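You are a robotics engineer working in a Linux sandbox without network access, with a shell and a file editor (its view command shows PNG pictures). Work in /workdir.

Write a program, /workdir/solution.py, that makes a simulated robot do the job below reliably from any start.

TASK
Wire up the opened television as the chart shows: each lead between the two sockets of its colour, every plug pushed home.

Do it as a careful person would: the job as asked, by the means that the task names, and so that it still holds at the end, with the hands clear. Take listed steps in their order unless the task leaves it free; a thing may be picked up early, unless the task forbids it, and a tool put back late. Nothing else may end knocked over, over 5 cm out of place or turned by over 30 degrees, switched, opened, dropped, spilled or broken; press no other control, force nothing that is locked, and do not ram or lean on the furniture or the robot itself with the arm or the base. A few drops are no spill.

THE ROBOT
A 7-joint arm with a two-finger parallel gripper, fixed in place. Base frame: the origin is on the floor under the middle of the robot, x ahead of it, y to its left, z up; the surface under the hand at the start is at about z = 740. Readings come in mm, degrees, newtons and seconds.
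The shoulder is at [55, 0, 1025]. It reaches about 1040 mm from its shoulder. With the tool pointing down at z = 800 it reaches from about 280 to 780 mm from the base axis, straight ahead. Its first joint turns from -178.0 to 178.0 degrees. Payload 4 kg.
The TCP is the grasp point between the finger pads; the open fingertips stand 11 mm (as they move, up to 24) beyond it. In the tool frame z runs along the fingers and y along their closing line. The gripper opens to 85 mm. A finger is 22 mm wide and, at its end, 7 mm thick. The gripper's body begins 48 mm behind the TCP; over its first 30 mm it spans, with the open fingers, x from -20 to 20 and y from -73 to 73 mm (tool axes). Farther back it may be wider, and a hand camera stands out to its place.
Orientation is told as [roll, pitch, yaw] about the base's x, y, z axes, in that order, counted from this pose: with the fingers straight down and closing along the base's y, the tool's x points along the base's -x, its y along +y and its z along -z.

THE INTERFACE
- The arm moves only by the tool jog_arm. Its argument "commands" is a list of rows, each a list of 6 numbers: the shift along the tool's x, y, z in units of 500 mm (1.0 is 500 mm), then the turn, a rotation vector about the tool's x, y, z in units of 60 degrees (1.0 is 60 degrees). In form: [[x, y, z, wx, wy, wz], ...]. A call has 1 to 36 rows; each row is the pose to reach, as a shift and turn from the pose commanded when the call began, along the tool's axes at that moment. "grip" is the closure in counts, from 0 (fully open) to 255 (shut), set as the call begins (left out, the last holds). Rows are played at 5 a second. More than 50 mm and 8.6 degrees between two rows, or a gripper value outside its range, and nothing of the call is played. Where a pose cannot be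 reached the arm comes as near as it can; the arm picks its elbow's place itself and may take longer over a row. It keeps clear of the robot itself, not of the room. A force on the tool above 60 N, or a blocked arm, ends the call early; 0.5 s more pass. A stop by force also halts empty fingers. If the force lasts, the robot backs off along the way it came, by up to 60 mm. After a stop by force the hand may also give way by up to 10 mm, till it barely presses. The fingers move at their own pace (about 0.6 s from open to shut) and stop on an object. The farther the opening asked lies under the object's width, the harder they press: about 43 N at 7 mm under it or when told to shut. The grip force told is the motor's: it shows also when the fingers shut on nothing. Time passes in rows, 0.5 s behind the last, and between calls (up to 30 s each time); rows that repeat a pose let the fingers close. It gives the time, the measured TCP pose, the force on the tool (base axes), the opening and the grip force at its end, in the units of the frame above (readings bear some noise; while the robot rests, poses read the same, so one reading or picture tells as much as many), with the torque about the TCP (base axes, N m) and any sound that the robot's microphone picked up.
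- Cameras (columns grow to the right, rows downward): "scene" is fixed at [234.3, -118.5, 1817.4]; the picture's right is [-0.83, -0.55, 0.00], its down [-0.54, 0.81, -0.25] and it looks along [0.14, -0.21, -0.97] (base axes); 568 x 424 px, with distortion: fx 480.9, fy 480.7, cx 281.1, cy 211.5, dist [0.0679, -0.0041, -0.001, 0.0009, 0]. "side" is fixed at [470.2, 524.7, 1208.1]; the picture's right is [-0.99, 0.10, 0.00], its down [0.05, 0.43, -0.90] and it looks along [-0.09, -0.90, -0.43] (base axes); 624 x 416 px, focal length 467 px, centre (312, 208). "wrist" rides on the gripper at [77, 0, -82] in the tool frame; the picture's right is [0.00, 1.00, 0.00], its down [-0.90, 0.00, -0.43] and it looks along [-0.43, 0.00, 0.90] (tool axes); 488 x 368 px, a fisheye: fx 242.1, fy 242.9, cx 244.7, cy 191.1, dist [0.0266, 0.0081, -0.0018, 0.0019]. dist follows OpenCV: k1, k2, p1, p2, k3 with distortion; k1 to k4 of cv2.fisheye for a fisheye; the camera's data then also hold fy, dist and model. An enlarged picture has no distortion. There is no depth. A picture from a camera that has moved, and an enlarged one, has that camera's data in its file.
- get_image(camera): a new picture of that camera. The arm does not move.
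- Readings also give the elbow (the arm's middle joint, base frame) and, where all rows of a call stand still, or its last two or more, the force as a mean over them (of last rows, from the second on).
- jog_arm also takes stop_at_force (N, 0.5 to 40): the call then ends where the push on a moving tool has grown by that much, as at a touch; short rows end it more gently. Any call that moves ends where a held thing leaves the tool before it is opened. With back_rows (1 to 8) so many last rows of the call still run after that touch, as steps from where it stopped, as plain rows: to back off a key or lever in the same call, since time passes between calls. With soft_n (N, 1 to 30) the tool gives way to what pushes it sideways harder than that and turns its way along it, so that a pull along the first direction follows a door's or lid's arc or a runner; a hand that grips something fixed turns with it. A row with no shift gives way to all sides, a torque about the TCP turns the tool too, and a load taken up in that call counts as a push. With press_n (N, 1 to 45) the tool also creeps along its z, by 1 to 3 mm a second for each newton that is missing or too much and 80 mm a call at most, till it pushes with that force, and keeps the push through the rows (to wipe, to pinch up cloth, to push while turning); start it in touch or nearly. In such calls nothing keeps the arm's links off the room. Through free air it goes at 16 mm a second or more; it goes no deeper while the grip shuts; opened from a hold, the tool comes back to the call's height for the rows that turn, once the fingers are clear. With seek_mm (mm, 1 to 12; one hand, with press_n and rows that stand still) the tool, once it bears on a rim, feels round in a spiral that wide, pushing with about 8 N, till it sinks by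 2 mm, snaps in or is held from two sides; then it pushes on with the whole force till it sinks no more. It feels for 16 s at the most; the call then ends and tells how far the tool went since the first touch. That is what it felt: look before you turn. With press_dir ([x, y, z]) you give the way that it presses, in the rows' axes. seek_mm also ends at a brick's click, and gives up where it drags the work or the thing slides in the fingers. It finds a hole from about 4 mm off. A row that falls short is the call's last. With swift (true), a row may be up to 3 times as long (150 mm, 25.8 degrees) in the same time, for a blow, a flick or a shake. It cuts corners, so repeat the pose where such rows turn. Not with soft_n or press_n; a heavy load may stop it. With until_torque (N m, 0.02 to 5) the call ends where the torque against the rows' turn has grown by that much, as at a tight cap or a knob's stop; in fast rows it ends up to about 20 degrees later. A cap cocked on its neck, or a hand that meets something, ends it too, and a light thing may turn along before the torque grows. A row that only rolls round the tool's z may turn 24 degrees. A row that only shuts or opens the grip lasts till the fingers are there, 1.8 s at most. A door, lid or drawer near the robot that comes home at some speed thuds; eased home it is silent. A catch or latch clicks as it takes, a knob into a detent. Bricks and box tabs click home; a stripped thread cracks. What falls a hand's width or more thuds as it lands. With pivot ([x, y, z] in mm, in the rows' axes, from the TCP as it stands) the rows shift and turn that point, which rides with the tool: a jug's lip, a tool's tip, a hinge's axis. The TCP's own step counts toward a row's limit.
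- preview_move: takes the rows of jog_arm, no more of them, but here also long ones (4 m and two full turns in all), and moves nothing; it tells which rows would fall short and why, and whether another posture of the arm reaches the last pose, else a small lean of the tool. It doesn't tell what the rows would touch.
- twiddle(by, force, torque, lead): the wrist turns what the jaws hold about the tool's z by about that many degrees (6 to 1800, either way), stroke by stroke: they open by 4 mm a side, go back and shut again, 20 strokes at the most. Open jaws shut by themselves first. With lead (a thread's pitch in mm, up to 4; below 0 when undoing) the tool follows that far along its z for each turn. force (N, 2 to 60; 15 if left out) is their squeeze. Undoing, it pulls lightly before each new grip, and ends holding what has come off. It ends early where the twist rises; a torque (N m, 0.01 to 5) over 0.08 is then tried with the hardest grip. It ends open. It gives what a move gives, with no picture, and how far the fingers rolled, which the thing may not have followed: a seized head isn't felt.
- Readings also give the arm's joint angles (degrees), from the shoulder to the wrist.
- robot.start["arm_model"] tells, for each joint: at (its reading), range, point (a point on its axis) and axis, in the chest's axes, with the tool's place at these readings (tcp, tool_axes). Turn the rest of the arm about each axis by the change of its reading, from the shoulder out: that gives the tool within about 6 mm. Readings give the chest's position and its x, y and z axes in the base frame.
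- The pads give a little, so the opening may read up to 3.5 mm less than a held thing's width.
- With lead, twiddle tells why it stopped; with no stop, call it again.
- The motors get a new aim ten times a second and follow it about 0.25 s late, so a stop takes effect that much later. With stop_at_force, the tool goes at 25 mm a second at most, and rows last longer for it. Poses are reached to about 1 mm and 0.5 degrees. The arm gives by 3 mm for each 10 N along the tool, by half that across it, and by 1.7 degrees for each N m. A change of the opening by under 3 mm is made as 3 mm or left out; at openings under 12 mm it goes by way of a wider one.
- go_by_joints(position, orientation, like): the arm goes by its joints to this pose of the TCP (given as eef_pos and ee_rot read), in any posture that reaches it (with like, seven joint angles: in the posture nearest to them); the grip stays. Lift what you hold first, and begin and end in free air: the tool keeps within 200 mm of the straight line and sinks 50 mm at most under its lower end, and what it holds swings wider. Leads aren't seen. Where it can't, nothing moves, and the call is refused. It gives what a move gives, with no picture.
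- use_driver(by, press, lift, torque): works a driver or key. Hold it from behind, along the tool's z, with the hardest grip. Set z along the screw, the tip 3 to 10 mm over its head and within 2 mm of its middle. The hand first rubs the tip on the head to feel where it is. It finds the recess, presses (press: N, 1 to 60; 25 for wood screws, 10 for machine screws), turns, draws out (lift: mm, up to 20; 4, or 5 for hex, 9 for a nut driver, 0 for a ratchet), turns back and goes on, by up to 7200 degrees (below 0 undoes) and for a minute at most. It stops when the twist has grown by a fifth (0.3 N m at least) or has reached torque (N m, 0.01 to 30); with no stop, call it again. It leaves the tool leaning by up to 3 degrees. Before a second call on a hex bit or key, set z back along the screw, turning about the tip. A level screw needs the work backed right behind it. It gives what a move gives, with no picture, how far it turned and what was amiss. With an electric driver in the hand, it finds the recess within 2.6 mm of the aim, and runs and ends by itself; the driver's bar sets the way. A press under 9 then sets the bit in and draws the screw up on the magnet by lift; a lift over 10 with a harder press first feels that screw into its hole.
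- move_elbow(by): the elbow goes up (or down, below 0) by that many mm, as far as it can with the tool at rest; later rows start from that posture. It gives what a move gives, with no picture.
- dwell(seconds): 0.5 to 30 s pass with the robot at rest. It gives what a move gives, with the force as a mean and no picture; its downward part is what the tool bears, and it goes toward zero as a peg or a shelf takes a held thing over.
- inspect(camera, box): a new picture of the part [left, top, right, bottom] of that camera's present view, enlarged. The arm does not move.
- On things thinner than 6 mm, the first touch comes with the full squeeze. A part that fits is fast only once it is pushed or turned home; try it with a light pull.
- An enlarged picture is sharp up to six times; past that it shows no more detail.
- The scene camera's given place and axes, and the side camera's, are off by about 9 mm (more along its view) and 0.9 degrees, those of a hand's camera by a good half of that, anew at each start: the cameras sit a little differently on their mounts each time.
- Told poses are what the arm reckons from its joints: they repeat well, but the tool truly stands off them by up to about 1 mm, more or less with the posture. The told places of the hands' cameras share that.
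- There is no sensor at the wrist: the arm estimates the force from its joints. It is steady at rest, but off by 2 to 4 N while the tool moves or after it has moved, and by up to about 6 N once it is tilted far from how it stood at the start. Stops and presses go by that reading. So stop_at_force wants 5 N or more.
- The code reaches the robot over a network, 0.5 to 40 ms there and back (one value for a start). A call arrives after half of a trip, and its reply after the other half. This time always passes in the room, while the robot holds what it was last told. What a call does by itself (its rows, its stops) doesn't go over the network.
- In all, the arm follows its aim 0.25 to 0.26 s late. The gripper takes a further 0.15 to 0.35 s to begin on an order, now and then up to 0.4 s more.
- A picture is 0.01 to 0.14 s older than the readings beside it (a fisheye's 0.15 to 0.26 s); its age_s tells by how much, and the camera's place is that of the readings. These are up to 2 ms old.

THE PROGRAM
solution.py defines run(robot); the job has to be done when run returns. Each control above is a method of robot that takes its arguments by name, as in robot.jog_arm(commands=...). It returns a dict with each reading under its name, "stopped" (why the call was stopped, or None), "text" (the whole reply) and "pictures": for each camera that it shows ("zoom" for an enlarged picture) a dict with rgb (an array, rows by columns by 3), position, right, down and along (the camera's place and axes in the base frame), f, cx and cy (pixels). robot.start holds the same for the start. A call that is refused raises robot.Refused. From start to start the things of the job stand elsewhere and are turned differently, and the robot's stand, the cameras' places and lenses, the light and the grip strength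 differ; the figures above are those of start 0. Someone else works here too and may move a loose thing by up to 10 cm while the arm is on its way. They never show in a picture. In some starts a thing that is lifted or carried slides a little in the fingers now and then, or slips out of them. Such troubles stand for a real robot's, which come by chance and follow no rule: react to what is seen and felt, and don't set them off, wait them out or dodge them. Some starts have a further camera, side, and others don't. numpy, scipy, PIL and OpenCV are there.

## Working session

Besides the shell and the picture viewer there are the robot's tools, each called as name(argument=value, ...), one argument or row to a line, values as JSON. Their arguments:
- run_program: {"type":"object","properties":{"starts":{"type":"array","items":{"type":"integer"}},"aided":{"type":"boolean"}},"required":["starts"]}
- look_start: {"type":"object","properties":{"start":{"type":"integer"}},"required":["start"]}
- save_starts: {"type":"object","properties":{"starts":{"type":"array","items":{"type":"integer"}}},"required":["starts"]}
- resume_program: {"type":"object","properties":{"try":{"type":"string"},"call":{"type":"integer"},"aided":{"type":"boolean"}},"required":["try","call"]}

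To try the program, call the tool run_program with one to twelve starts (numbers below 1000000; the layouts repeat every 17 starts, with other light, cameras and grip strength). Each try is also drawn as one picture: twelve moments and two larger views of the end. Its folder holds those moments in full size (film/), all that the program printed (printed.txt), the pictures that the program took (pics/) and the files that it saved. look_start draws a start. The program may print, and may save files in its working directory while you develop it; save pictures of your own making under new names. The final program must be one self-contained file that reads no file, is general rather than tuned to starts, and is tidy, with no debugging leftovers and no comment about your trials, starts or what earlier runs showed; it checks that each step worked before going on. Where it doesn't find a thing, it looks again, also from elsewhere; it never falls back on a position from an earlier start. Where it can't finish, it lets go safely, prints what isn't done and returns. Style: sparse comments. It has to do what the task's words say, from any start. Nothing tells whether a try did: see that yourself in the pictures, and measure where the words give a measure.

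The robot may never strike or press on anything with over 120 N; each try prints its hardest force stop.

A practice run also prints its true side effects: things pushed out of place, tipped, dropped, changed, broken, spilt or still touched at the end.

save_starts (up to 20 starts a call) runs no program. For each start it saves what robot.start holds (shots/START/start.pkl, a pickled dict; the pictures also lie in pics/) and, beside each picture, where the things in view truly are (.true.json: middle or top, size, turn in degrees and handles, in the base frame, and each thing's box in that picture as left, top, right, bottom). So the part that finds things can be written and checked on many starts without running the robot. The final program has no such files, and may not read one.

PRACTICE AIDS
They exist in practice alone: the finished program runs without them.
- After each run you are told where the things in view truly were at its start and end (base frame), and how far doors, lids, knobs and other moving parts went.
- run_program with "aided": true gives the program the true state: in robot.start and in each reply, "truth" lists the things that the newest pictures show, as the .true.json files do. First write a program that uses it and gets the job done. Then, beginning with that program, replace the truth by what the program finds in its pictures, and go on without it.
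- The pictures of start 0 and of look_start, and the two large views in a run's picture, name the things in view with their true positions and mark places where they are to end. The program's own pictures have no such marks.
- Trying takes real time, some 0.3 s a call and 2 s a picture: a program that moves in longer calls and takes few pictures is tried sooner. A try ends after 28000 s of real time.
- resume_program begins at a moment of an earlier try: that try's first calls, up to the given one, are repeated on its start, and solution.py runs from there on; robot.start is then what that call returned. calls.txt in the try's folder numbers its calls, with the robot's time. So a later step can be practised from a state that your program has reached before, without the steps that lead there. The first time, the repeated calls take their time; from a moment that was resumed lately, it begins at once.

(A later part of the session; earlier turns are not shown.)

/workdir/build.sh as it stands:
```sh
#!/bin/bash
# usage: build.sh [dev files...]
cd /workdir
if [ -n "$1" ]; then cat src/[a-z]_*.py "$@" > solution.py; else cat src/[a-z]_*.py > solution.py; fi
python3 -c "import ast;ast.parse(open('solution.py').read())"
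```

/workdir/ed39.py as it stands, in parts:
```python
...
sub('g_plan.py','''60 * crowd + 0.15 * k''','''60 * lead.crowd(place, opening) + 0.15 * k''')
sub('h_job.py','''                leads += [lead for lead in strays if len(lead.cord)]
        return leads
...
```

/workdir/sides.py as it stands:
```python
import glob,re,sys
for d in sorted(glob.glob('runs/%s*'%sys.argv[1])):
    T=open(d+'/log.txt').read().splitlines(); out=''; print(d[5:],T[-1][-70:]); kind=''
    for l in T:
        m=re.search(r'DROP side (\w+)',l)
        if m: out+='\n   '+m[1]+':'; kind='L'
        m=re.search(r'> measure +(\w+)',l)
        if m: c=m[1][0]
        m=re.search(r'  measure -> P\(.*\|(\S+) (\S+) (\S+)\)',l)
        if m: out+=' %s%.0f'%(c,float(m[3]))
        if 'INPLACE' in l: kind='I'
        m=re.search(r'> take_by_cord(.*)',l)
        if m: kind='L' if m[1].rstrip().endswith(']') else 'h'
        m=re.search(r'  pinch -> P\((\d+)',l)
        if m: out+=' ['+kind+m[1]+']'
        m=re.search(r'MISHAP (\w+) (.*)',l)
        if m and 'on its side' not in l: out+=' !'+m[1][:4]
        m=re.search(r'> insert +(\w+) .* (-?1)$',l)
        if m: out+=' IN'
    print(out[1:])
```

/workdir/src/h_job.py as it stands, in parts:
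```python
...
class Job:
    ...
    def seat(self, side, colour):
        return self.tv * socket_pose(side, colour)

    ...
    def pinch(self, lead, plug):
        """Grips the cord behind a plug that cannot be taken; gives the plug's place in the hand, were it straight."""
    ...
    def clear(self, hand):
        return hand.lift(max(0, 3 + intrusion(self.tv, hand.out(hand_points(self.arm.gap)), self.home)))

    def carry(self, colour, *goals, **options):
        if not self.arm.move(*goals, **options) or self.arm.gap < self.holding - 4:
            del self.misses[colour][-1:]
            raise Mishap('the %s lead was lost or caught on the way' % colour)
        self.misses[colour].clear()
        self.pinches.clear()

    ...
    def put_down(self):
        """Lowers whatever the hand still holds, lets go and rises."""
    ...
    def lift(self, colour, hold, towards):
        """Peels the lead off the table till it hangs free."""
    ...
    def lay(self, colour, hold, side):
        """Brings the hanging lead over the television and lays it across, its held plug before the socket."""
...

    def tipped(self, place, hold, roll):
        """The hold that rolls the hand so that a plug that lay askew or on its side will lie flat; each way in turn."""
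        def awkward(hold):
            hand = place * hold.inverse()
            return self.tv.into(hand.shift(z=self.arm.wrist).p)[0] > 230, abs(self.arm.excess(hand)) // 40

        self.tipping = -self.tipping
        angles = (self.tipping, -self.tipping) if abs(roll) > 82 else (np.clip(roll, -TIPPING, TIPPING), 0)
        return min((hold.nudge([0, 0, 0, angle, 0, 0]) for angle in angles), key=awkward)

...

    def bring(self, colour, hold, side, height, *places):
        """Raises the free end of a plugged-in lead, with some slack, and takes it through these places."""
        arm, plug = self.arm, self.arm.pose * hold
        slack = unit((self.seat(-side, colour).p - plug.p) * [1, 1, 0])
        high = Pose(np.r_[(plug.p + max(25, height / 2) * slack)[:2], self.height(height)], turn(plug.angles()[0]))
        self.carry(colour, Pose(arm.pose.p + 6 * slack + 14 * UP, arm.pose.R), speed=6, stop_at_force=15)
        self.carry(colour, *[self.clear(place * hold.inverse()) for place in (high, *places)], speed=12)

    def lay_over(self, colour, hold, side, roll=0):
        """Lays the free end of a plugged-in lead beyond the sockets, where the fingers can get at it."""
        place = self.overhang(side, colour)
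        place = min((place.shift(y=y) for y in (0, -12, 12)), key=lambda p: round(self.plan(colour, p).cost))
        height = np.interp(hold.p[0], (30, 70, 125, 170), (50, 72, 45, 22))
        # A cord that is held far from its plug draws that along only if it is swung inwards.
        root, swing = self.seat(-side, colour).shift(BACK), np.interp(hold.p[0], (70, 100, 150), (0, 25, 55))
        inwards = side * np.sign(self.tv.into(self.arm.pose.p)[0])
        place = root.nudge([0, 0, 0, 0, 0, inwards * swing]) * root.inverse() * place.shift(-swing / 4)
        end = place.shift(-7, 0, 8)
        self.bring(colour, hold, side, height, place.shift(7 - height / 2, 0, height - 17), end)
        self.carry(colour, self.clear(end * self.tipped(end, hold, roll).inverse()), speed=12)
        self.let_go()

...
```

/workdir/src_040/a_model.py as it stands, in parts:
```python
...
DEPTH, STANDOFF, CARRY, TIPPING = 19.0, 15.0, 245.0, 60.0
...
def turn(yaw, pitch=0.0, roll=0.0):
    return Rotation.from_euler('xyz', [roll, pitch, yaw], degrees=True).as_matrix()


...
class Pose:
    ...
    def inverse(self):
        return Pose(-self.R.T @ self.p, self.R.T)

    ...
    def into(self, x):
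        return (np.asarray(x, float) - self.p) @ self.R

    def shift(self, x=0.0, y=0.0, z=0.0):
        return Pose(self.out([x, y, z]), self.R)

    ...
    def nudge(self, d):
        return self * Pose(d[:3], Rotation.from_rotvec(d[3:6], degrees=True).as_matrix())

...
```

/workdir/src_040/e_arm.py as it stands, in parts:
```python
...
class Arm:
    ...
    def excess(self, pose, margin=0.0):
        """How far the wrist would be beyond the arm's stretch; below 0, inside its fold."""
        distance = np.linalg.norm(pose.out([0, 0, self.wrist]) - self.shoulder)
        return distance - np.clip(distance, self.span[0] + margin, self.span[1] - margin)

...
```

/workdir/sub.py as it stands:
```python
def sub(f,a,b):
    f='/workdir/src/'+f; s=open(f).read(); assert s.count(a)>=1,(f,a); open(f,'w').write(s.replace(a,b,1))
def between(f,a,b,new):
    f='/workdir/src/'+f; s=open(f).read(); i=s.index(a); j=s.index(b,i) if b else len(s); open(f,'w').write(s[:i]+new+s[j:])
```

run_program(
  starts=[51000,51003,51005,51009],
)

```text
start 51000: the program ran to its end; ended at 453 s after 187 calls; force stops 0; side effects: none; picture: runs/042_start51000/film.png
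truly, at the start (base frame, mm): red lead middle [491.0, -131.0, 743.0]; red plug middle [418.0, -49.0, 746.0], turned 41.0 degrees; red plug middle [564.0, -215.0, 746.0], turned -139.0 degrees; green lead middle [648.0, -139.0, 743.0]; green plug middle [542.0, -110.0, 747.0], turned 76.0 degrees; green plug middle [753.0, -172.0, 746.0], turned -108.0 degrees; orange lead middle [567.0, -121.0, 743.0]; orange plug middle [489.0, -43.0, 746.0], turned 47.0 degrees; orange plug middle [643.0, -202.0, 746.0], turned -136.0 degrees; purple lead middle [615.0, -12.0, 743.0]; purple plug middle [526.0, 54.0, 746.0], turned 53.0 degrees; purple plug middle [702.0, -80.0, 746.0], turned -127.0 degrees; yellow lead middle [135.0, -487.0, 743.0]; yellow plug middle [58.0, -407.0, 746.0], turned 44.0 degrees; yellow plug middle [211.0, -568.0, 746.0], turned -136.0 degrees; blue lead middle [225.0, -567.0, 744.0]
truly, at the end (base frame, mm): red lead middle [422.0, -365.0, 791.0]; red plug middle [353.0, -436.0, 778.0], turned 168.0 degrees; red plug middle [518.0, -314.0, 786.0], turned -64.0 degrees; green lead middle [648.0, -139.0, 743.0]; green plug middle [542.0, -110.0, 747.0], turned 76.0 degrees; green plug middle [753.0, -172.0, 746.0], turned -108.0 degrees; orange lead middle [567.0, -121.0, 743.0]; orange plug middle [489.0, -43.0, 746.0], turned 47.0 degrees; orange plug middle [643.0, -202.0, 746.0], turned -136.0 degrees; purple lead middle [615.0, -12.0, 743.0]; purple plug middle [526.0, 54.0, 746.0], turned 53.0 degrees; purple plug middle [702.0, -80.0, 746.0], turned -127.0 degrees; yellow lead middle [135.0, -487.0, 743.0]; yellow plug middle [58.0, -407.0, 746.0], turned 44.0 degrees; yellow plug middle [211.0, -568.0, 746.0], turned -136.0 degrees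; blue lead middle [225.0, -567.0, 744.0]

start 51003: the program ran to its end; ended at 451 s after 179 calls; force stops 0; side effects: none; picture: runs/042_start51003/film.png
truly, at the start (base frame, mm): red lead middle [362.0, 283.0, 744.0]; red plug middle [252.0, 288.0, 746.0], turned 86.0 degrees; red plug middle [473.0, 279.0, 747.0], turned -91.0 degrees; green lead middle [428.0, 281.0, 743.0]; green plug middle [325.0, 322.0, 746.0], turned 68.0 degrees; green plug middle [530.0, 239.0, 746.0], turned -111.0 degrees; orange lead middle [364.0, 366.0, 744.0]; orange plug middle [257.0, 339.0, 746.0], turned 104.0 degrees; orange plug middle [471.0, 392.0, 747.0], turned -76.0 degrees; purple lead middle [433.0, 384.0, 743.0]; purple plug middle [333.0, 432.0, 746.0], turned 65.0 degrees; purple plug middle [532.0, 337.0, 746.0], turned -115.0 degrees; yellow lead middle [399.0, -284.0, 743.0]; yellow plug middle [289.0, -289.0, 746.0], turned 93.0 degrees; yellow plug middle [510.0, -279.0, 746.0], turned -87.0 degrees; blue lead middle [511.0, -293.0, 743.0]
truly, at the end (base frame, mm): red lead middle [362.0, 283.0, 744.0]; red plug middle [252.0, 288.0, 746.0], turned 86.0 degrees; red plug middle [473.0, 279.0, 747.0], turned -91.0 degrees; green lead middle [428.0, 281.0, 743.0]; green plug middle [325.0, 322.0, 746.0], turned 68.0 degrees; green plug middle [530.0, 239.0, 746.0], turned -111.0 degrees; orange lead middle [495.0, 43.0, 786.0]; orange plug middle [507.0, -63.0, 780.0], turned -81.0 degrees; orange plug middle [500.0, 152.0, 784.0], turned 31.0 degrees; purple lead middle [433.0, 384.0, 743.0]; purple plug middle [333.0, 432.0, 746.0], turned 65.0 degrees; purple plug middle [532.0, 337.0, 746.0], turned -115.0 degrees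; yellow lead middle [399.0, -284.0, 743.0]; yellow plug middle [289.0, -289.0, 746.0], turned 93.0 degrees; yellow plug middle [510.0, -279.0, 746.0], turned -87.0 degrees; blue lead middle [511.0, -293.0, 743.0]

start 51005: the program ran to its end; ended at 456 s after 188 calls; force stops 0; side effects: none; picture: runs/042_start51005/film.png
truly, at the start (base frame, mm): red lead middle [437.0, -133.0, 743.0]; red plug middle [346.0, -70.0, 746.0], turned 55.0 degrees; red plug middle [527.0, -197.0, 746.0], turned -125.0 degrees; green lead middle [554.0, -142.0, 743.0]; green plug middle [479.0, -61.0, 746.0], turned 44.0 degrees; green plug middle [630.0, -221.0, 746.0], turned -134.0 degrees; orange lead middle [501.0, -111.0, 745.0]; orange plug middle [401.0, -63.0, 746.0], turned 60.0 degrees; orange plug middle [605.0, -144.0, 747.0], turned -100.0 degrees; purple lead middle [651.0, -59.0, 743.0]; purple plug middle [581.0, 26.0, 746.0], turned 39.0 degrees; purple plug middle [720.0, -146.0, 746.0], turned -141.0 degrees; yellow lead middle [60.0, -584.0, 743.0]; yellow plug middle [30.0, -477.0, 746.0], turned 15.0 degrees; yellow plug middle [88.0, -691.0, 746.0], turned -165.0 degrees; blue lead middle [105.0, -642.0, 745.0]
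truly, at the end (base frame, mm): red lead middle [437.0, -133.0, 743.0]; red plug middle [346.0, -70.0, 746.0], turned 55.0 degrees; red plug middle [527.0, -197.0, 746.0], turned -125.0 degrees; green lead middle [554.0, -142.0, 743.0]; green plug middle [479.0, -61.0, 746.0], turned 44.0 degrees; green plug middle [630.0, -221.0, 746.0], turned -134.0 degrees; orange lead middle [363.0, -381.0, 791.0]; orange plug middle [448.0, -316.0, 785.0], turned 104.0 degrees; orange plug middle [312.0, -472.0, 777.0], turned -7.0 degrees; purple lead middle [651.0, -59.0, 743.0]; purple plug middle [581.0, 26.0, 746.0], turned 39.0 degrees; purple plug middle [720.0, -146.0, 746.0], turned -141.0 degrees; yellow lead middle [60.0, -584.0, 743.0]; yellow plug middle [30.0, -477.0, 746.0], turned 15.0 degrees; yellow plug middle [88.0, -691.0, 746.0], turned -165.0 degrees; blue lead middle [105.0, -642.0, 745.0]

start 51009: the program ran to its end; ended at 444 s after 188 calls; force stops 0; side effects: none; picture: runs/042_start51009/film.png
truly, at the start (base frame, mm): red lead middle [666.0, -180.0, 743.0]; red plug middle [590.0, -100.0, 746.0], turned 43.0 degrees; red plug middle [742.0, -261.0, 746.0], turned -136.0 degrees; green lead middle [795.0, -129.0, 743.0]; green plug middle [708.0, -61.0, 746.0], turned 49.0 degrees; green plug middle [887.0, -191.0, 746.0], turned -122.0 degrees; orange lead middle [748.0, -145.0, 743.0]; orange plug middle [675.0, -62.0, 746.0], turned 34.0 degrees; orange plug middle [836.0, -210.0, 746.0], turned -120.0 degrees; purple lead middle [887.0, -83.0, 743.0]; purple plug middle [786.0, -40.0, 746.0], turned 67.0 degrees; purple plug middle [989.0, -127.0, 746.0], turned -113.0 degrees; yellow lead middle [367.0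, -641.0, 743.0]; yellow plug middle [285.0, -566.0, 746.0], turned 47.0 degrees; yellow plug middle [448.0, -716.0, 746.0], turned -133.0 degrees; blue lead middle [214.0, -571.0, 743.0]
truly, at the end (base frame, mm): red lead middle [666.0, -180.0, 743.0]; red plug middle [590.0, -100.0, 746.0], turned 43.0 degrees; red plug middle [742.0, -261.0, 746.0], turned -136.0 degrees; green lead middle [795.0, -129.0, 743.0]; green plug middle [708.0, -61.0, 746.0], turned 49.0 degrees; green plug middle [887.0, -191.0, 746.0], turned -122.0 degrees; orange lead middle [596.0, -398.0, 790.0]; orange plug middle [531.0, -479.0, 781.0], turned -133.0 degrees; orange plug middle [670.0, -318.0, 784.0], turned -45.0 degrees; purple lead middle [887.0, -83.0, 743.0]; purple plug middle [786.0, -40.0, 746.0], turned 67.0 degrees; purple plug middle [989.0, -127.0, 746.0], turned -113.0 degrees; yellow lead middle [367.0, -641.0, 743.0]; yellow plug middle [285.0, -566.0, 746.0], turned 47.0 degrees; yellow plug middle [448.0, -716.0, 746.0], turned -133.0 degrees; blue lead middle [214.0, -571.0, 743.0]
```

```bash
cd /workdir; ./build.sh; python3 sides.py 042 | cut -c1-300; for s in 51000 51003 51005 51009; do grep HAND runs/042_start$s/log.txt | sed -E 's/.*\|\S+ \S+ (\S+)\)/\1/' | tr '\n' ' '; echo; done
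```

```text
042_start51000 ue, right orange, right yellow, right purple, right green, right white
   red: [L31] r90 [L31] r4 [L33] r-90 [L37] r2 [L31] r-1 [L30] r-90 [L32] r-56 [L39]
042_start51003 ue, right orange, right yellow, right purple, right green, right white
   orange: [L32] o1 [L34] !lay o89 [L33] o0 [L40] !lay o90 [L32] o-89 [L35] o90 [L36] o-89 [L36]
042_start51005 ue, right orange, right yellow, right purple, right green, right white
   orange: [L30] o89 [L31] o72 [L59] o-12 [L31] o1 [L34] o-89 [L32] o-1 [L34] o2 [L33]
042_start51009 ue, right orange, right yellow, right purple, right green, right white
   orange: [L31] o-90 [L33] o-90 [L34] o-90 [L34] o-90 [L34] o-89 [L33] o-80 [L35] o-90 [L36]
60.1 60.1 60.0 60.0 60.1 60.3 60.1 60.0 
39.0 41.2 39.5 46.1 39.3 39.4 38.8 39.5 
59.9 60.1 60.1 60.0 60.3 60.1 60.1 59.9 
60.2 60.2 59.8 60.4 60.1 60.0 60.1 59.8 
```

```bash
cd /workdir; python3 - <<'E'
from sub import *
between('h_job.py','''    def tipped(self''','''    def bring(self''','''    def awkward(self, hand):
        """Whether the wrist would be at the chart, and how far out of reach."""
        return self.tv.into(hand.shift(z=self.arm.wrist).p)[0] > 230, abs(self.arm.excess(hand)) // 40

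    def take_by_cord(self, lead, plug, side, other=None):
        """Lays a lead across the television; `other` is where its other plug lies, unless that is home."""
        colour, roll = lead.colour, self.roll(lead.colour, plug)
        hold = self.pinch(lead, plug)
        # The hand rolls so that the plug will lie flat; one that lay on its side is tipped each way in turn.
        self.tipping = -self.tipping
        roll = self.tipping if abs(roll) > 82 else np.clip(roll, -TIPPING, TIPPING)
        if other is None:
            self.lay_over(colour, hold, side, roll)
        else:
            rolled = hold.nudge([0, 0, 0, roll, 0, 0])
            self.lift(colour, hold, other)
            side = min((side, -side), key=lambda s: self.awkward(self.seat(s, colour) * rolled.inverse()))
            self.lay(colour, rolled, side)
            self.put_down()

''')
sub('h_job.py','''        self.carry(colour, self.clear(end * self.tipped(end, hold, roll).inverse()), speed=12)
''','''        hand = min((end * hold.nudge([0, 0, 0, angle, 0, 0]).inverse() for angle in (roll, 0)), key=self.awkward)
        self.carry(colour, self.clear(hand), speed=12)
''')
E
awk 'length>120{print FILENAME": "FNR}' src/*.py; grep -E 'MISHAP|STOPPED' runs/042_start51003/log.txt | cut -c1-220; ./build.sh dev_log.py dev_flip.py dev3.py
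```

```text
  123 #54 MISHAP lay the orange lead was lost or caught on the way gap 2.0
  229 #94 MISHAP lay the orange lead was lost or caught on the way gap 2.0
```

run_program(
  starts=[51000,51003,51005,51009],
)

```text
start 51000: the program ran to its end; ended at 457 s after 193 calls; force stops 0; side effects: none; picture: runs/043_start51000/film.png
truly, at the start (base frame, mm): red lead middle [491.0, -131.0, 743.0]; red plug middle [418.0, -49.0, 746.0], turned 41.0 degrees; red plug middle [564.0, -215.0, 746.0], turned -139.0 degrees; green lead middle [648.0, -139.0, 743.0]; green plug middle [542.0, -110.0, 747.0], turned 76.0 degrees; green plug middle [753.0, -172.0, 746.0], turned -108.0 degrees; orange lead middle [567.0, -121.0, 743.0]; orange plug middle [489.0, -43.0, 746.0], turned 47.0 degrees; orange plug middle [643.0, -202.0, 746.0], turned -136.0 degrees; purple lead middle [615.0, -12.0, 743.0]; purple plug middle [526.0, 54.0, 746.0], turned 53.0 degrees; purple plug middle [702.0, -80.0, 746.0], turned -127.0 degrees; yellow lead middle [135.0, -487.0, 743.0]; yellow plug middle [58.0, -407.0, 746.0], turned 44.0 degrees; yellow plug middle [211.0, -568.0, 746.0], turned -136.0 degrees; blue lead middle [225.0, -567.0, 744.0]
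truly, at the end (base frame, mm): red lead middle [343.0, -381.0, 789.0]; red plug middle [422.0, -322.0, 777.0], turned 94.0 degrees; red plug middle [286.0, -473.0, 794.0], turned -30.0 degrees; green lead middle [648.0, -139.0, 743.0]; green plug middle [542.0, -110.0, 747.0], turned 76.0 degrees; green plug middle [753.0, -172.0, 746.0], turned -108.0 degrees; orange lead middle [567.0, -121.0, 743.0]; orange plug middle [489.0, -43.0, 746.0], turned 47.0 degrees; orange plug middle [643.0, -202.0, 746.0], turned -136.0 degrees; purple lead middle [615.0, -12.0, 743.0]; purple plug middle [526.0, 54.0, 746.0], turned 53.0 degrees; purple plug middle [702.0, -80.0, 746.0], turned -127.0 degrees; yellow lead middle [135.0, -487.0, 743.0]; yellow plug middle [58.0, -407.0, 746.0], turned 44.0 degrees; yellow plug middle [211.0, -568.0, 746.0], turned -136.0 degrees; blue lead middle [225.0, -567.0, 744.0]

start 51003: the program ran to its end; ended at 471 s after 183 calls; force stops 0; side effects: none; picture: runs/043_start51003/film.png
truly, at the start (base frame, mm): red lead middle [362.0, 283.0, 744.0]; red plug middle [252.0, 288.0, 746.0], turned 86.0 degrees; red plug middle [473.0, 279.0, 747.0], turned -91.0 degrees; green lead middle [428.0, 281.0, 743.0]; green plug middle [325.0, 322.0, 746.0], turned 68.0 degrees; green plug middle [530.0, 239.0, 746.0], turned -111.0 degrees; orange lead middle [364.0, 366.0, 744.0]; orange plug middle [257.0, 339.0, 746.0], turned 104.0 degrees; orange plug middle [471.0, 392.0, 747.0], turned -76.0 degrees; purple lead middle [433.0, 384.0, 743.0]; purple plug middle [333.0, 432.0, 746.0], turned 65.0 degrees; purple plug middle [532.0, 337.0, 746.0], turned -115.0 degrees; yellow lead middle [399.0,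 -284.0, 743.0]; yellow plug middle [289.0, -289.0, 746.0], turned 93.0 degrees; yellow plug middle [510.0, -279.0, 746.0], turned -87.0 degrees; blue lead middle [511.0, -293.0, 743.0]
truly, at the end (base frame, mm): red lead middle [362.0, 283.0, 744.0]; red plug middle [252.0, 288.0, 746.0], turned 86.0 degrees; red plug middle [473.0, 279.0, 747.0], turned -91.0 degrees; green lead middle [428.0, 281.0, 743.0]; green plug middle [325.0, 322.0, 746.0], turned 68.0 degrees; green plug middle [530.0, 239.0, 746.0], turned -111.0 degrees; orange lead middle [439.0, -30.0, 798.0]; orange plug middle [468.0, 69.0, 781.0], turned 74.0 degrees; orange plug middle [462.0, -119.0, 793.0], turned 85.0 degrees; purple lead middle [433.0, 384.0, 743.0]; purple plug middle [333.0, 432.0, 746.0], turned 65.0 degrees; purple plug middle [532.0, 337.0, 746.0], turned -115.0 degrees; yellow lead middle [399.0, -284.0, 743.0]; yellow plug middle [289.0, -289.0, 746.0], turned 93.0 degrees; yellow plug middle [510.0, -279.0, 746.0], turned -87.0 degrees; blue lead middle [511.0, -293.0, 743.0]

start 51005: the program ran to its end; ended at 466 s after 194 calls; force stops 0; side effects: none; picture: runs/043_start51005/film.png
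truly, at the start (base frame, mm): red lead middle [437.0, -133.0, 743.0]; red plug middle [346.0, -70.0, 746.0], turned 55.0 degrees; red plug middle [527.0, -197.0, 746.0], turned -125.0 degrees; green lead middle [554.0, -142.0, 743.0]; green plug middle [479.0, -61.0, 746.0], turned 44.0 degrees; green plug middle [630.0, -221.0, 746.0], turned -134.0 degrees; orange lead middle [501.0, -111.0, 745.0]; orange plug middle [401.0, -63.0, 746.0], turned 60.0 degrees; orange plug middle [605.0, -144.0, 747.0], turned -100.0 degrees; purple lead middle [651.0, -59.0, 743.0]; purple plug middle [581.0, 26.0, 746.0], turned 39.0 degrees; purple plug middle [720.0, -146.0, 746.0], turned -141.0 degrees; yellow lead middle [60.0, -584.0, 743.0]; yellow plug middle [30.0, -477.0, 746.0], turned 15.0 degrees; yellow plug middle [88.0, -691.0, 746.0], turned -165.0 degrees; blue lead middle [105.0, -642.0, 745.0]
truly, at the end (base frame, mm): red lead middle [437.0, -133.0, 743.0]; red plug middle [346.0, -70.0, 746.0], turned 55.0 degrees; red plug middle [527.0, -197.0, 746.0], turned -125.0 degrees; green lead middle [554.0, -142.0, 743.0]; green plug middle [479.0, -61.0, 746.0], turned 44.0 degrees; green plug middle [630.0, -221.0, 746.0], turned -134.0 degrees; orange lead middle [304.0, -406.0, 781.0]; orange plug middle [390.0, -347.0, 776.0], turned 98.0 degrees; orange plug middle [228.0, -485.0, 783.0], turned -46.0 degrees; purple lead middle [651.0, -59.0, 743.0]; purple plug middle [581.0, 26.0, 746.0], turned 39.0 degrees; purple plug middle [720.0, -146.0, 746.0], turned -141.0 degrees; yellow lead middle [60.0, -584.0, 743.0]; yellow plug middle [30.0, -477.0, 746.0], turned 15.0 degrees; yellow plug middle [88.0, -691.0, 746.0], turned -165.0 degrees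; blue lead middle [105.0, -642.0, 745.0]

start 51009: the program ran to its end; ended at 466 s after 194 calls; force stops 0; side effects: none; picture: runs/043_start51009/film.png
truly, at the start (base frame, mm): red lead middle [666.0, -180.0, 743.0]; red plug middle [590.0, -100.0, 746.0], turned 43.0 degrees; red plug middle [742.0, -261.0, 746.0], turned -136.0 degrees; green lead middle [795.0, -129.0, 743.0]; green plug middle [708.0, -61.0, 746.0], turned 49.0 degrees; green plug middle [887.0, -191.0, 746.0], turned -122.0 degrees; orange lead middle [748.0, -145.0, 743.0]; orange plug middle [675.0, -62.0, 746.0], turned 34.0 degrees; orange plug middle [836.0, -210.0, 746.0], turned -120.0 degrees; purple lead middle [887.0, -83.0, 743.0]; purple plug middle [786.0, -40.0, 746.0], turned 67.0 degrees; purple plug middle [989.0, -127.0, 746.0], turned -113.0 degrees; yellow lead middle [367.0, -641.0, 743.0]; yellow plug middle [285.0, -566.0, 746.0], turned 47.0 degrees; yellow plug middle [448.0, -716.0, 746.0], turned -133.0 degrees; blue lead middle [214.0, -571.0, 743.0]
truly, at the end (base frame, mm): red lead middle [666.0, -180.0, 743.0]; red plug middle [590.0, -100.0, 746.0], turned 43.0 degrees; red plug middle [742.0, -261.0, 746.0], turned -136.0 degrees; green lead middle [795.0, -129.0, 743.0]; green plug middle [708.0, -61.0, 746.0], turned 49.0 degrees; green plug middle [887.0, -191.0, 746.0], turned -122.0 degrees; orange lead middle [523.0, -419.0, 791.0]; orange plug middle [604.0, -357.0, 782.0], turned 41.0 degrees; orange plug middle [440.0, -489.0, 784.0], turned -93.0 degrees; purple lead middle [887.0, -83.0, 743.0]; purple plug middle [786.0, -40.0, 746.0], turned 67.0 degrees; purple plug middle [989.0, -127.0, 746.0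], turned -113.0 degrees; yellow lead middle [367.0, -641.0, 743.0]; yellow plug middle [285.0, -566.0, 746.0], turned 47.0 degrees; yellow plug middle [448.0, -716.0, 746.0], turned -133.0 degrees; blue lead middle [214.0, -571.0, 743.0]
```

```bash
cd /workdir; ./build.sh; python3 sides.py 043 | cut -c1-300; for s in 51000 51003 51005 51009; do grep HAND runs/043_start$s/log.txt | sed -E 's/.*\|(\S+) \S+ (\S+)\)/\1:\2/' | tr '\n' ' '; echo; done; grep -E 'MISHAP|STOPPED' runs/043*/log.txt | cut -c1-200
```

```text
043_start51000 ue, right orange, right yellow, right purple, right green, right white
   red: [L31] r-87 [L31] r-2 [L34] r1 [L34] r-2 [L31] r-89 [L29] r89 [L35] r75 [L32]
043_start51003 ue, right orange, right yellow, right purple, right green, right white
   orange: [L31] o-0 [L35] o89 [L34] o1 [L31] o-2 [L34] o2 [L31] !lay o90 [L38] o-84 [L29]
043_start51005 ue, right orange, right yellow, right purple, right green, right white
   orange: [L30] o88 [L37] o90 [L33] o90 [L32] o-1 [L31] o-89 [L34] o-1 [L33] o-90 [L34]
043_start51009 ue, right orange, right yellow, right purple, right green, right white
   orange: [L30] o90 [L30] o0 [L32] o-0 [L34] o-88 [L31] o2 [L33] o48 [L30] o-90 [L34]
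-89.9:60.3 90.3:-48.1 -89.9:60.3 89.8:-48.1 -90.0:59.9 89.7:-48.3 -90.2:60.1 90.0:-48.0 
-90.5:39.2 90.7:-31.8 -90.1:39.2 90.7:-32.1 -90.4:39.4 89.7:-49.6 -89.9:38.8 90.9:-31.7 
-90.3:60.0 89.5:-46.7 -89.9:60.2 89.9:-46.7 -90.1:59.8 90.0:-46.7 -90.2:60.1 89.7:-46.7 
-90.1:60.0 90.0:-60.1 -89.9:60.1 90.1:-60.0 -89.8:60.1 89.8:-60.4 -90.0:60.1 89.8:-60.0 
runs/043_start51003/log.txt:  338 #135 MISHAP lay the orange lead was lost or caught on the way gap 2.0
```

```bash
cd /workdir; rm -rf src_043; cp -r src src_043; diff -u src_038/h_job.py src/h_job.py | grep -v '^ ' | cut -c1-140; diff -u src_038/g_plan.py src/g_plan.py | grep -v '^ '; python3 -m pyflakes solution.py 2>&1 | head; grep -n '#' solution.py | cut -c1-150
```

```text
--- src_038/h_job.py	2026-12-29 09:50:34.395591661 +0000
+++ src/h_job.py	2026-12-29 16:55:54.227119972 +0000
@@ -30,6 +30,9 @@
+    def over_set(self, *points):
+        return (np.abs(self.tv.into(points)[:, :2]) < (RIM, 200)).all(-1).any()
+
@@ -48,6 +51,9 @@
+    def roll(self, colour, plug):
+        return max((miss.angles()[2] for miss in self.failures(colour, plug)), key=abs, default=0)
+
@@ -81,8 +87,17 @@
+        if zone in INSIDE and not leads:
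+            self.glance(view)
+    def glance(self, view):
+        """Looks closer at the plugs that were home and do not show in an overview."""
+        for side, colour in sorted(self.home):
+            top = grid(self.seat(side, colour).shift(-4), 6, 3, 1, HALF_HEIGHT)
+            if sample(view.share(colour), view.project(top)).mean() < 0.25:
+                self.secure(side, colour)
+
@@ -142,7 +157,6 @@
-        self.pinches.clear()
@@ -156,9 +170,11 @@
-        self.misses[colour].clear()
+            del self.misses[colour][-1:]
+        self.misses[colour].clear()
+        self.pinches.clear()
@@ -179,9 +195,10 @@
-        """Lays a held plug down where the fingers can get at it better."""
+        """Lays a held plug down where the fingers can get at it better; held by its cord, it is drawn there."""
-        places = [flat.shift(x, y) for x in (0, -12, 15) for y in (-45, 45, -25, 25)]
+        along = (0, -12, 15) if hold.p[0] < 20 else (-50, -70)
+        places = [flat.shift(x, y) for x in along for y in (-45, 45, -25, 25)]
@@ -198,7 +215,9 @@
-        self.carry(colour, *poses, speed=30)
+        # Within the set it may catch on a lead that is plugged in.
+        gently = dict(stop_at_force=9 + self.tries[colour] / 2) if self.over_set(start.p, towards) else {}
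+        self.carry(colour, *poses, speed=30, **gently)
@@ -210,24 +229,24 @@
-    def turn_flat(self, colour, hold, roll):
-        """Rolls the hand so that a plug that lay askew or on its side will lie flat; each way in turn."""
-        self.tipping = -self.tipping
-        hands = [self.clear((self.arm.pose * hold).nudge([0, 0, 0, -angle, 0, 0]) * hold.inverse())
-                 for angle in ((self.tipping, -self.tipping) if abs(roll) > TIPPING else (roll,))]
-        self.carry(colour, min(hands, key=lambda hand: abs(self.arm.excess(hand))), speed=12)
+    def awkward(self, hand):
+        """Whether the wrist would be at the chart, and how far out of reach."""
+        return self.tv.into(hand.shift(z=self.arm.wrist).p)[0] > 230, abs(self.arm.excess(hand)) // 40
-        colour = lead.colour
-        roll = max((miss.angles()[2] for miss in self.failures(colour, plug)), key=abs, default=0)
+        colour, roll = lead.colour, self.roll(lead.colour, plug)
+        # The hand rolls so that the plug will lie flat; one that lay on its side is tipped each way in turn.
+        self.tipping = -self.tipping
+        roll = self.tipping if abs(roll) > 82 else np.clip(roll, -TIPPING, TIPPING)
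+            rolled = hold.nudge([0, 0, 0, roll, 0, 0])
-            self.lay(colour, hold, side)
-            self.turn_flat(colour, hold, roll)
+            side = min((side, -side), key=lambda s: self.awkward(self.seat(s, colour) * rolled.inverse()))
+            self.lay(colour, rolled, side)
@@ -247,8 +266,10 @@
-        self.bring(colour, hold, side, height, place.shift(7 - height / 2, 0, height - 17), place.shift(-7, 0, 8))
-        self.turn_flat(colour, hold, roll)
+        end = place.shift(-7, 0, 8)
+        self.bring(colour, hold, side, height, place.shift(7 - height / 2, 0, height - 17), end)
+        hand = min((end * hold.nudge([0, 0, 0, angle, 0, 0]).inverse() for angle in (roll, 0)), key=self.awkward)
+        self.carry(colour, self.clear(hand), speed=12)
@@ -345,17 +366,23 @@
-                cost = self.plan(lead.colour, plug, bumps).cost + 40 * lead.covered + 30 * ramp(lead.clarity, 1.0, 0.6)
-                cost += 2 * self.tries[lead.colour] + 10 * self.doubt(lead.colour, plug)
+                doubt = self.doubt(lead.colour, plug)
+                cost = self.plan(lead.colour, plug, bumps).cost if doubt < 2 else 12
+                if self.over_set(plug.p):
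+                    cost += 80 * lead.crowd(plug.shift(-7), WIDTH[lead.colour] + 8)
+                cost += 55 * lead.covered + 30 * ramp(lead.clarity, 1.0, 0.6) + 2 * self.tries[lead.colour] + 10 * doubt
+        on_table = self.tv.into(plug.p)[2] < -20
-            self.take_by_cord(lead, plug, side, other)
+            if on_table and abs(self.roll(colour, plug)) < TIPPING and self.tries[colour] < 10:
+                self.set_aside(colour, plug, self.pinch(lead, plug), bumps)
+            else:
+                self.take_by_cord(lead, plug, side, other)
-        on_table = self.tv.into(plug.p)[2] < -20
--- src_038/g_plan.py	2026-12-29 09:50:34.395571075 +0000
+++ src/g_plan.py	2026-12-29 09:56:51.949118205 +0000
@@ -37,6 +37,12 @@
+    def crowd(self, place, opening):
+        """How much of other colours lies where the fingers would come down and close."""
+        others = [self.view.share(c) for c in WIDTH if c != self.colour]
+        cells = [self.view.project(grid(place, 14, opening / 2 + out, 1.5)) for out in (0, 7)]
+        return sum(np.max([sample(share, uv) for share in others], 0).mean() for uv in cells)
+
@@ -100,7 +106,6 @@
-    others = np.max([view.share(c) for c in WIDTH if c != lead.colour], 0)
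@@ -109,10 +114,10 @@
-        crowd = sum(sample(others, view.project(grid(place, 14, opening / 2 + out, 1.5))).mean() for out in (0, 7))
-        cost = (0.7 * max(slack, 0) + 60 * crowd + 0.15 * k - 8 * clarity + 2 * max(abs(sag) - 14, 0)
-                + 50 * (abs(arm.twist(hand)) > 168) + 12 * sum(np.linalg.norm((p - hand.p)[:2]) < 12 for p in failed))
+        cost = (0.7 * max(slack, 0) + 60 * lead.crowd(place, opening) + 0.15 * k - 8 * clarity
+                + 2 * max(abs(sag) - 14, 0) + 50 * (abs(arm.twist(hand)) > 168)
+                + 12 * sum(np.linalg.norm((p - hand.p)[:2]) < 12 for p in failed))
python3.13: No module named pyflakes
11:# Television frame: x towards the chart, y to the left, z up from the boards' faces (mm).
12:# The colours of the left and the right row of sockets, from the far end on, are read from a picture.
19:# The mat, the casing, its clamps and the tall parts: x from, x to, y from, y to, top.
26:# Plug frame: x along the nose, z up, origin halfway between the back and the tip.
34:# Hand frame: at the TCP, z up the fingers, x away from the camera; a held plug has the same axes.
39:# Hue, the deviations at which it counts fully and not at all, and the saturation it needs.
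1000:        # A cord that is not at the height it was traced at is not quite where it seems to be.
1022:# Where to look for loose plugs: the middle and the half sizes of each zone, the plugs' height there, the camera's y.
1027:# Stand-ins for a plug that cannot be made out, its cord running over an edge of the set or up to the sockets.
1030:# Small turns (roll, pitch, yaw) that work a pushed plug past the rim of its socket.
1142:        # This stands as a failure until the plug has been moved.
1239:        # Within the set it may catch on a lead that is plugged in.
1261:        # The hand rolls so that the plug will lie flat; one that lay on its side is tipped each way in turn.
1286:        # A cord that is held far from its plug draws that along only if it is swung inwards.
1336:                # The touch tells the plug's distance from the camera, which the picture leaves open.
```

```bash
cd /workdir && cat build.sh && cp solution.py /tmp/sol_before.py && ./build.sh && cmp solution.py /tmp/sol_before.py && diff -r src src_043 && wc solution.py && grep -n "open(\|import \|pickle\|truth" solution.py | head -30 && ls runs | tail -10
```

```text
#!/bin/bash
# usage: build.sh [dev files...]
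cd /workdir
if [ -n "$1" ]; then cat src/[a-z]_*.py "$@" > solution.py; else cat src/[a-z]_*.py > solution.py; fi
python3 -c "import ast;ast.parse(open('solution.py').read())"
 1510  9736 77715 solution.py
2:import collections
3:import contextlib
4:import itertools
6:import cv2
7:import numpy as np
8:from scipy.optimize import least_squares, linear_sum_assignment
9:from scipy.spatial.transform import Rotation
041_start51005
041_start51009
042_start51000
042_start51003
042_start51005
042_start51009
043_start51000
043_start51003
043_start51005
043_start51009
```

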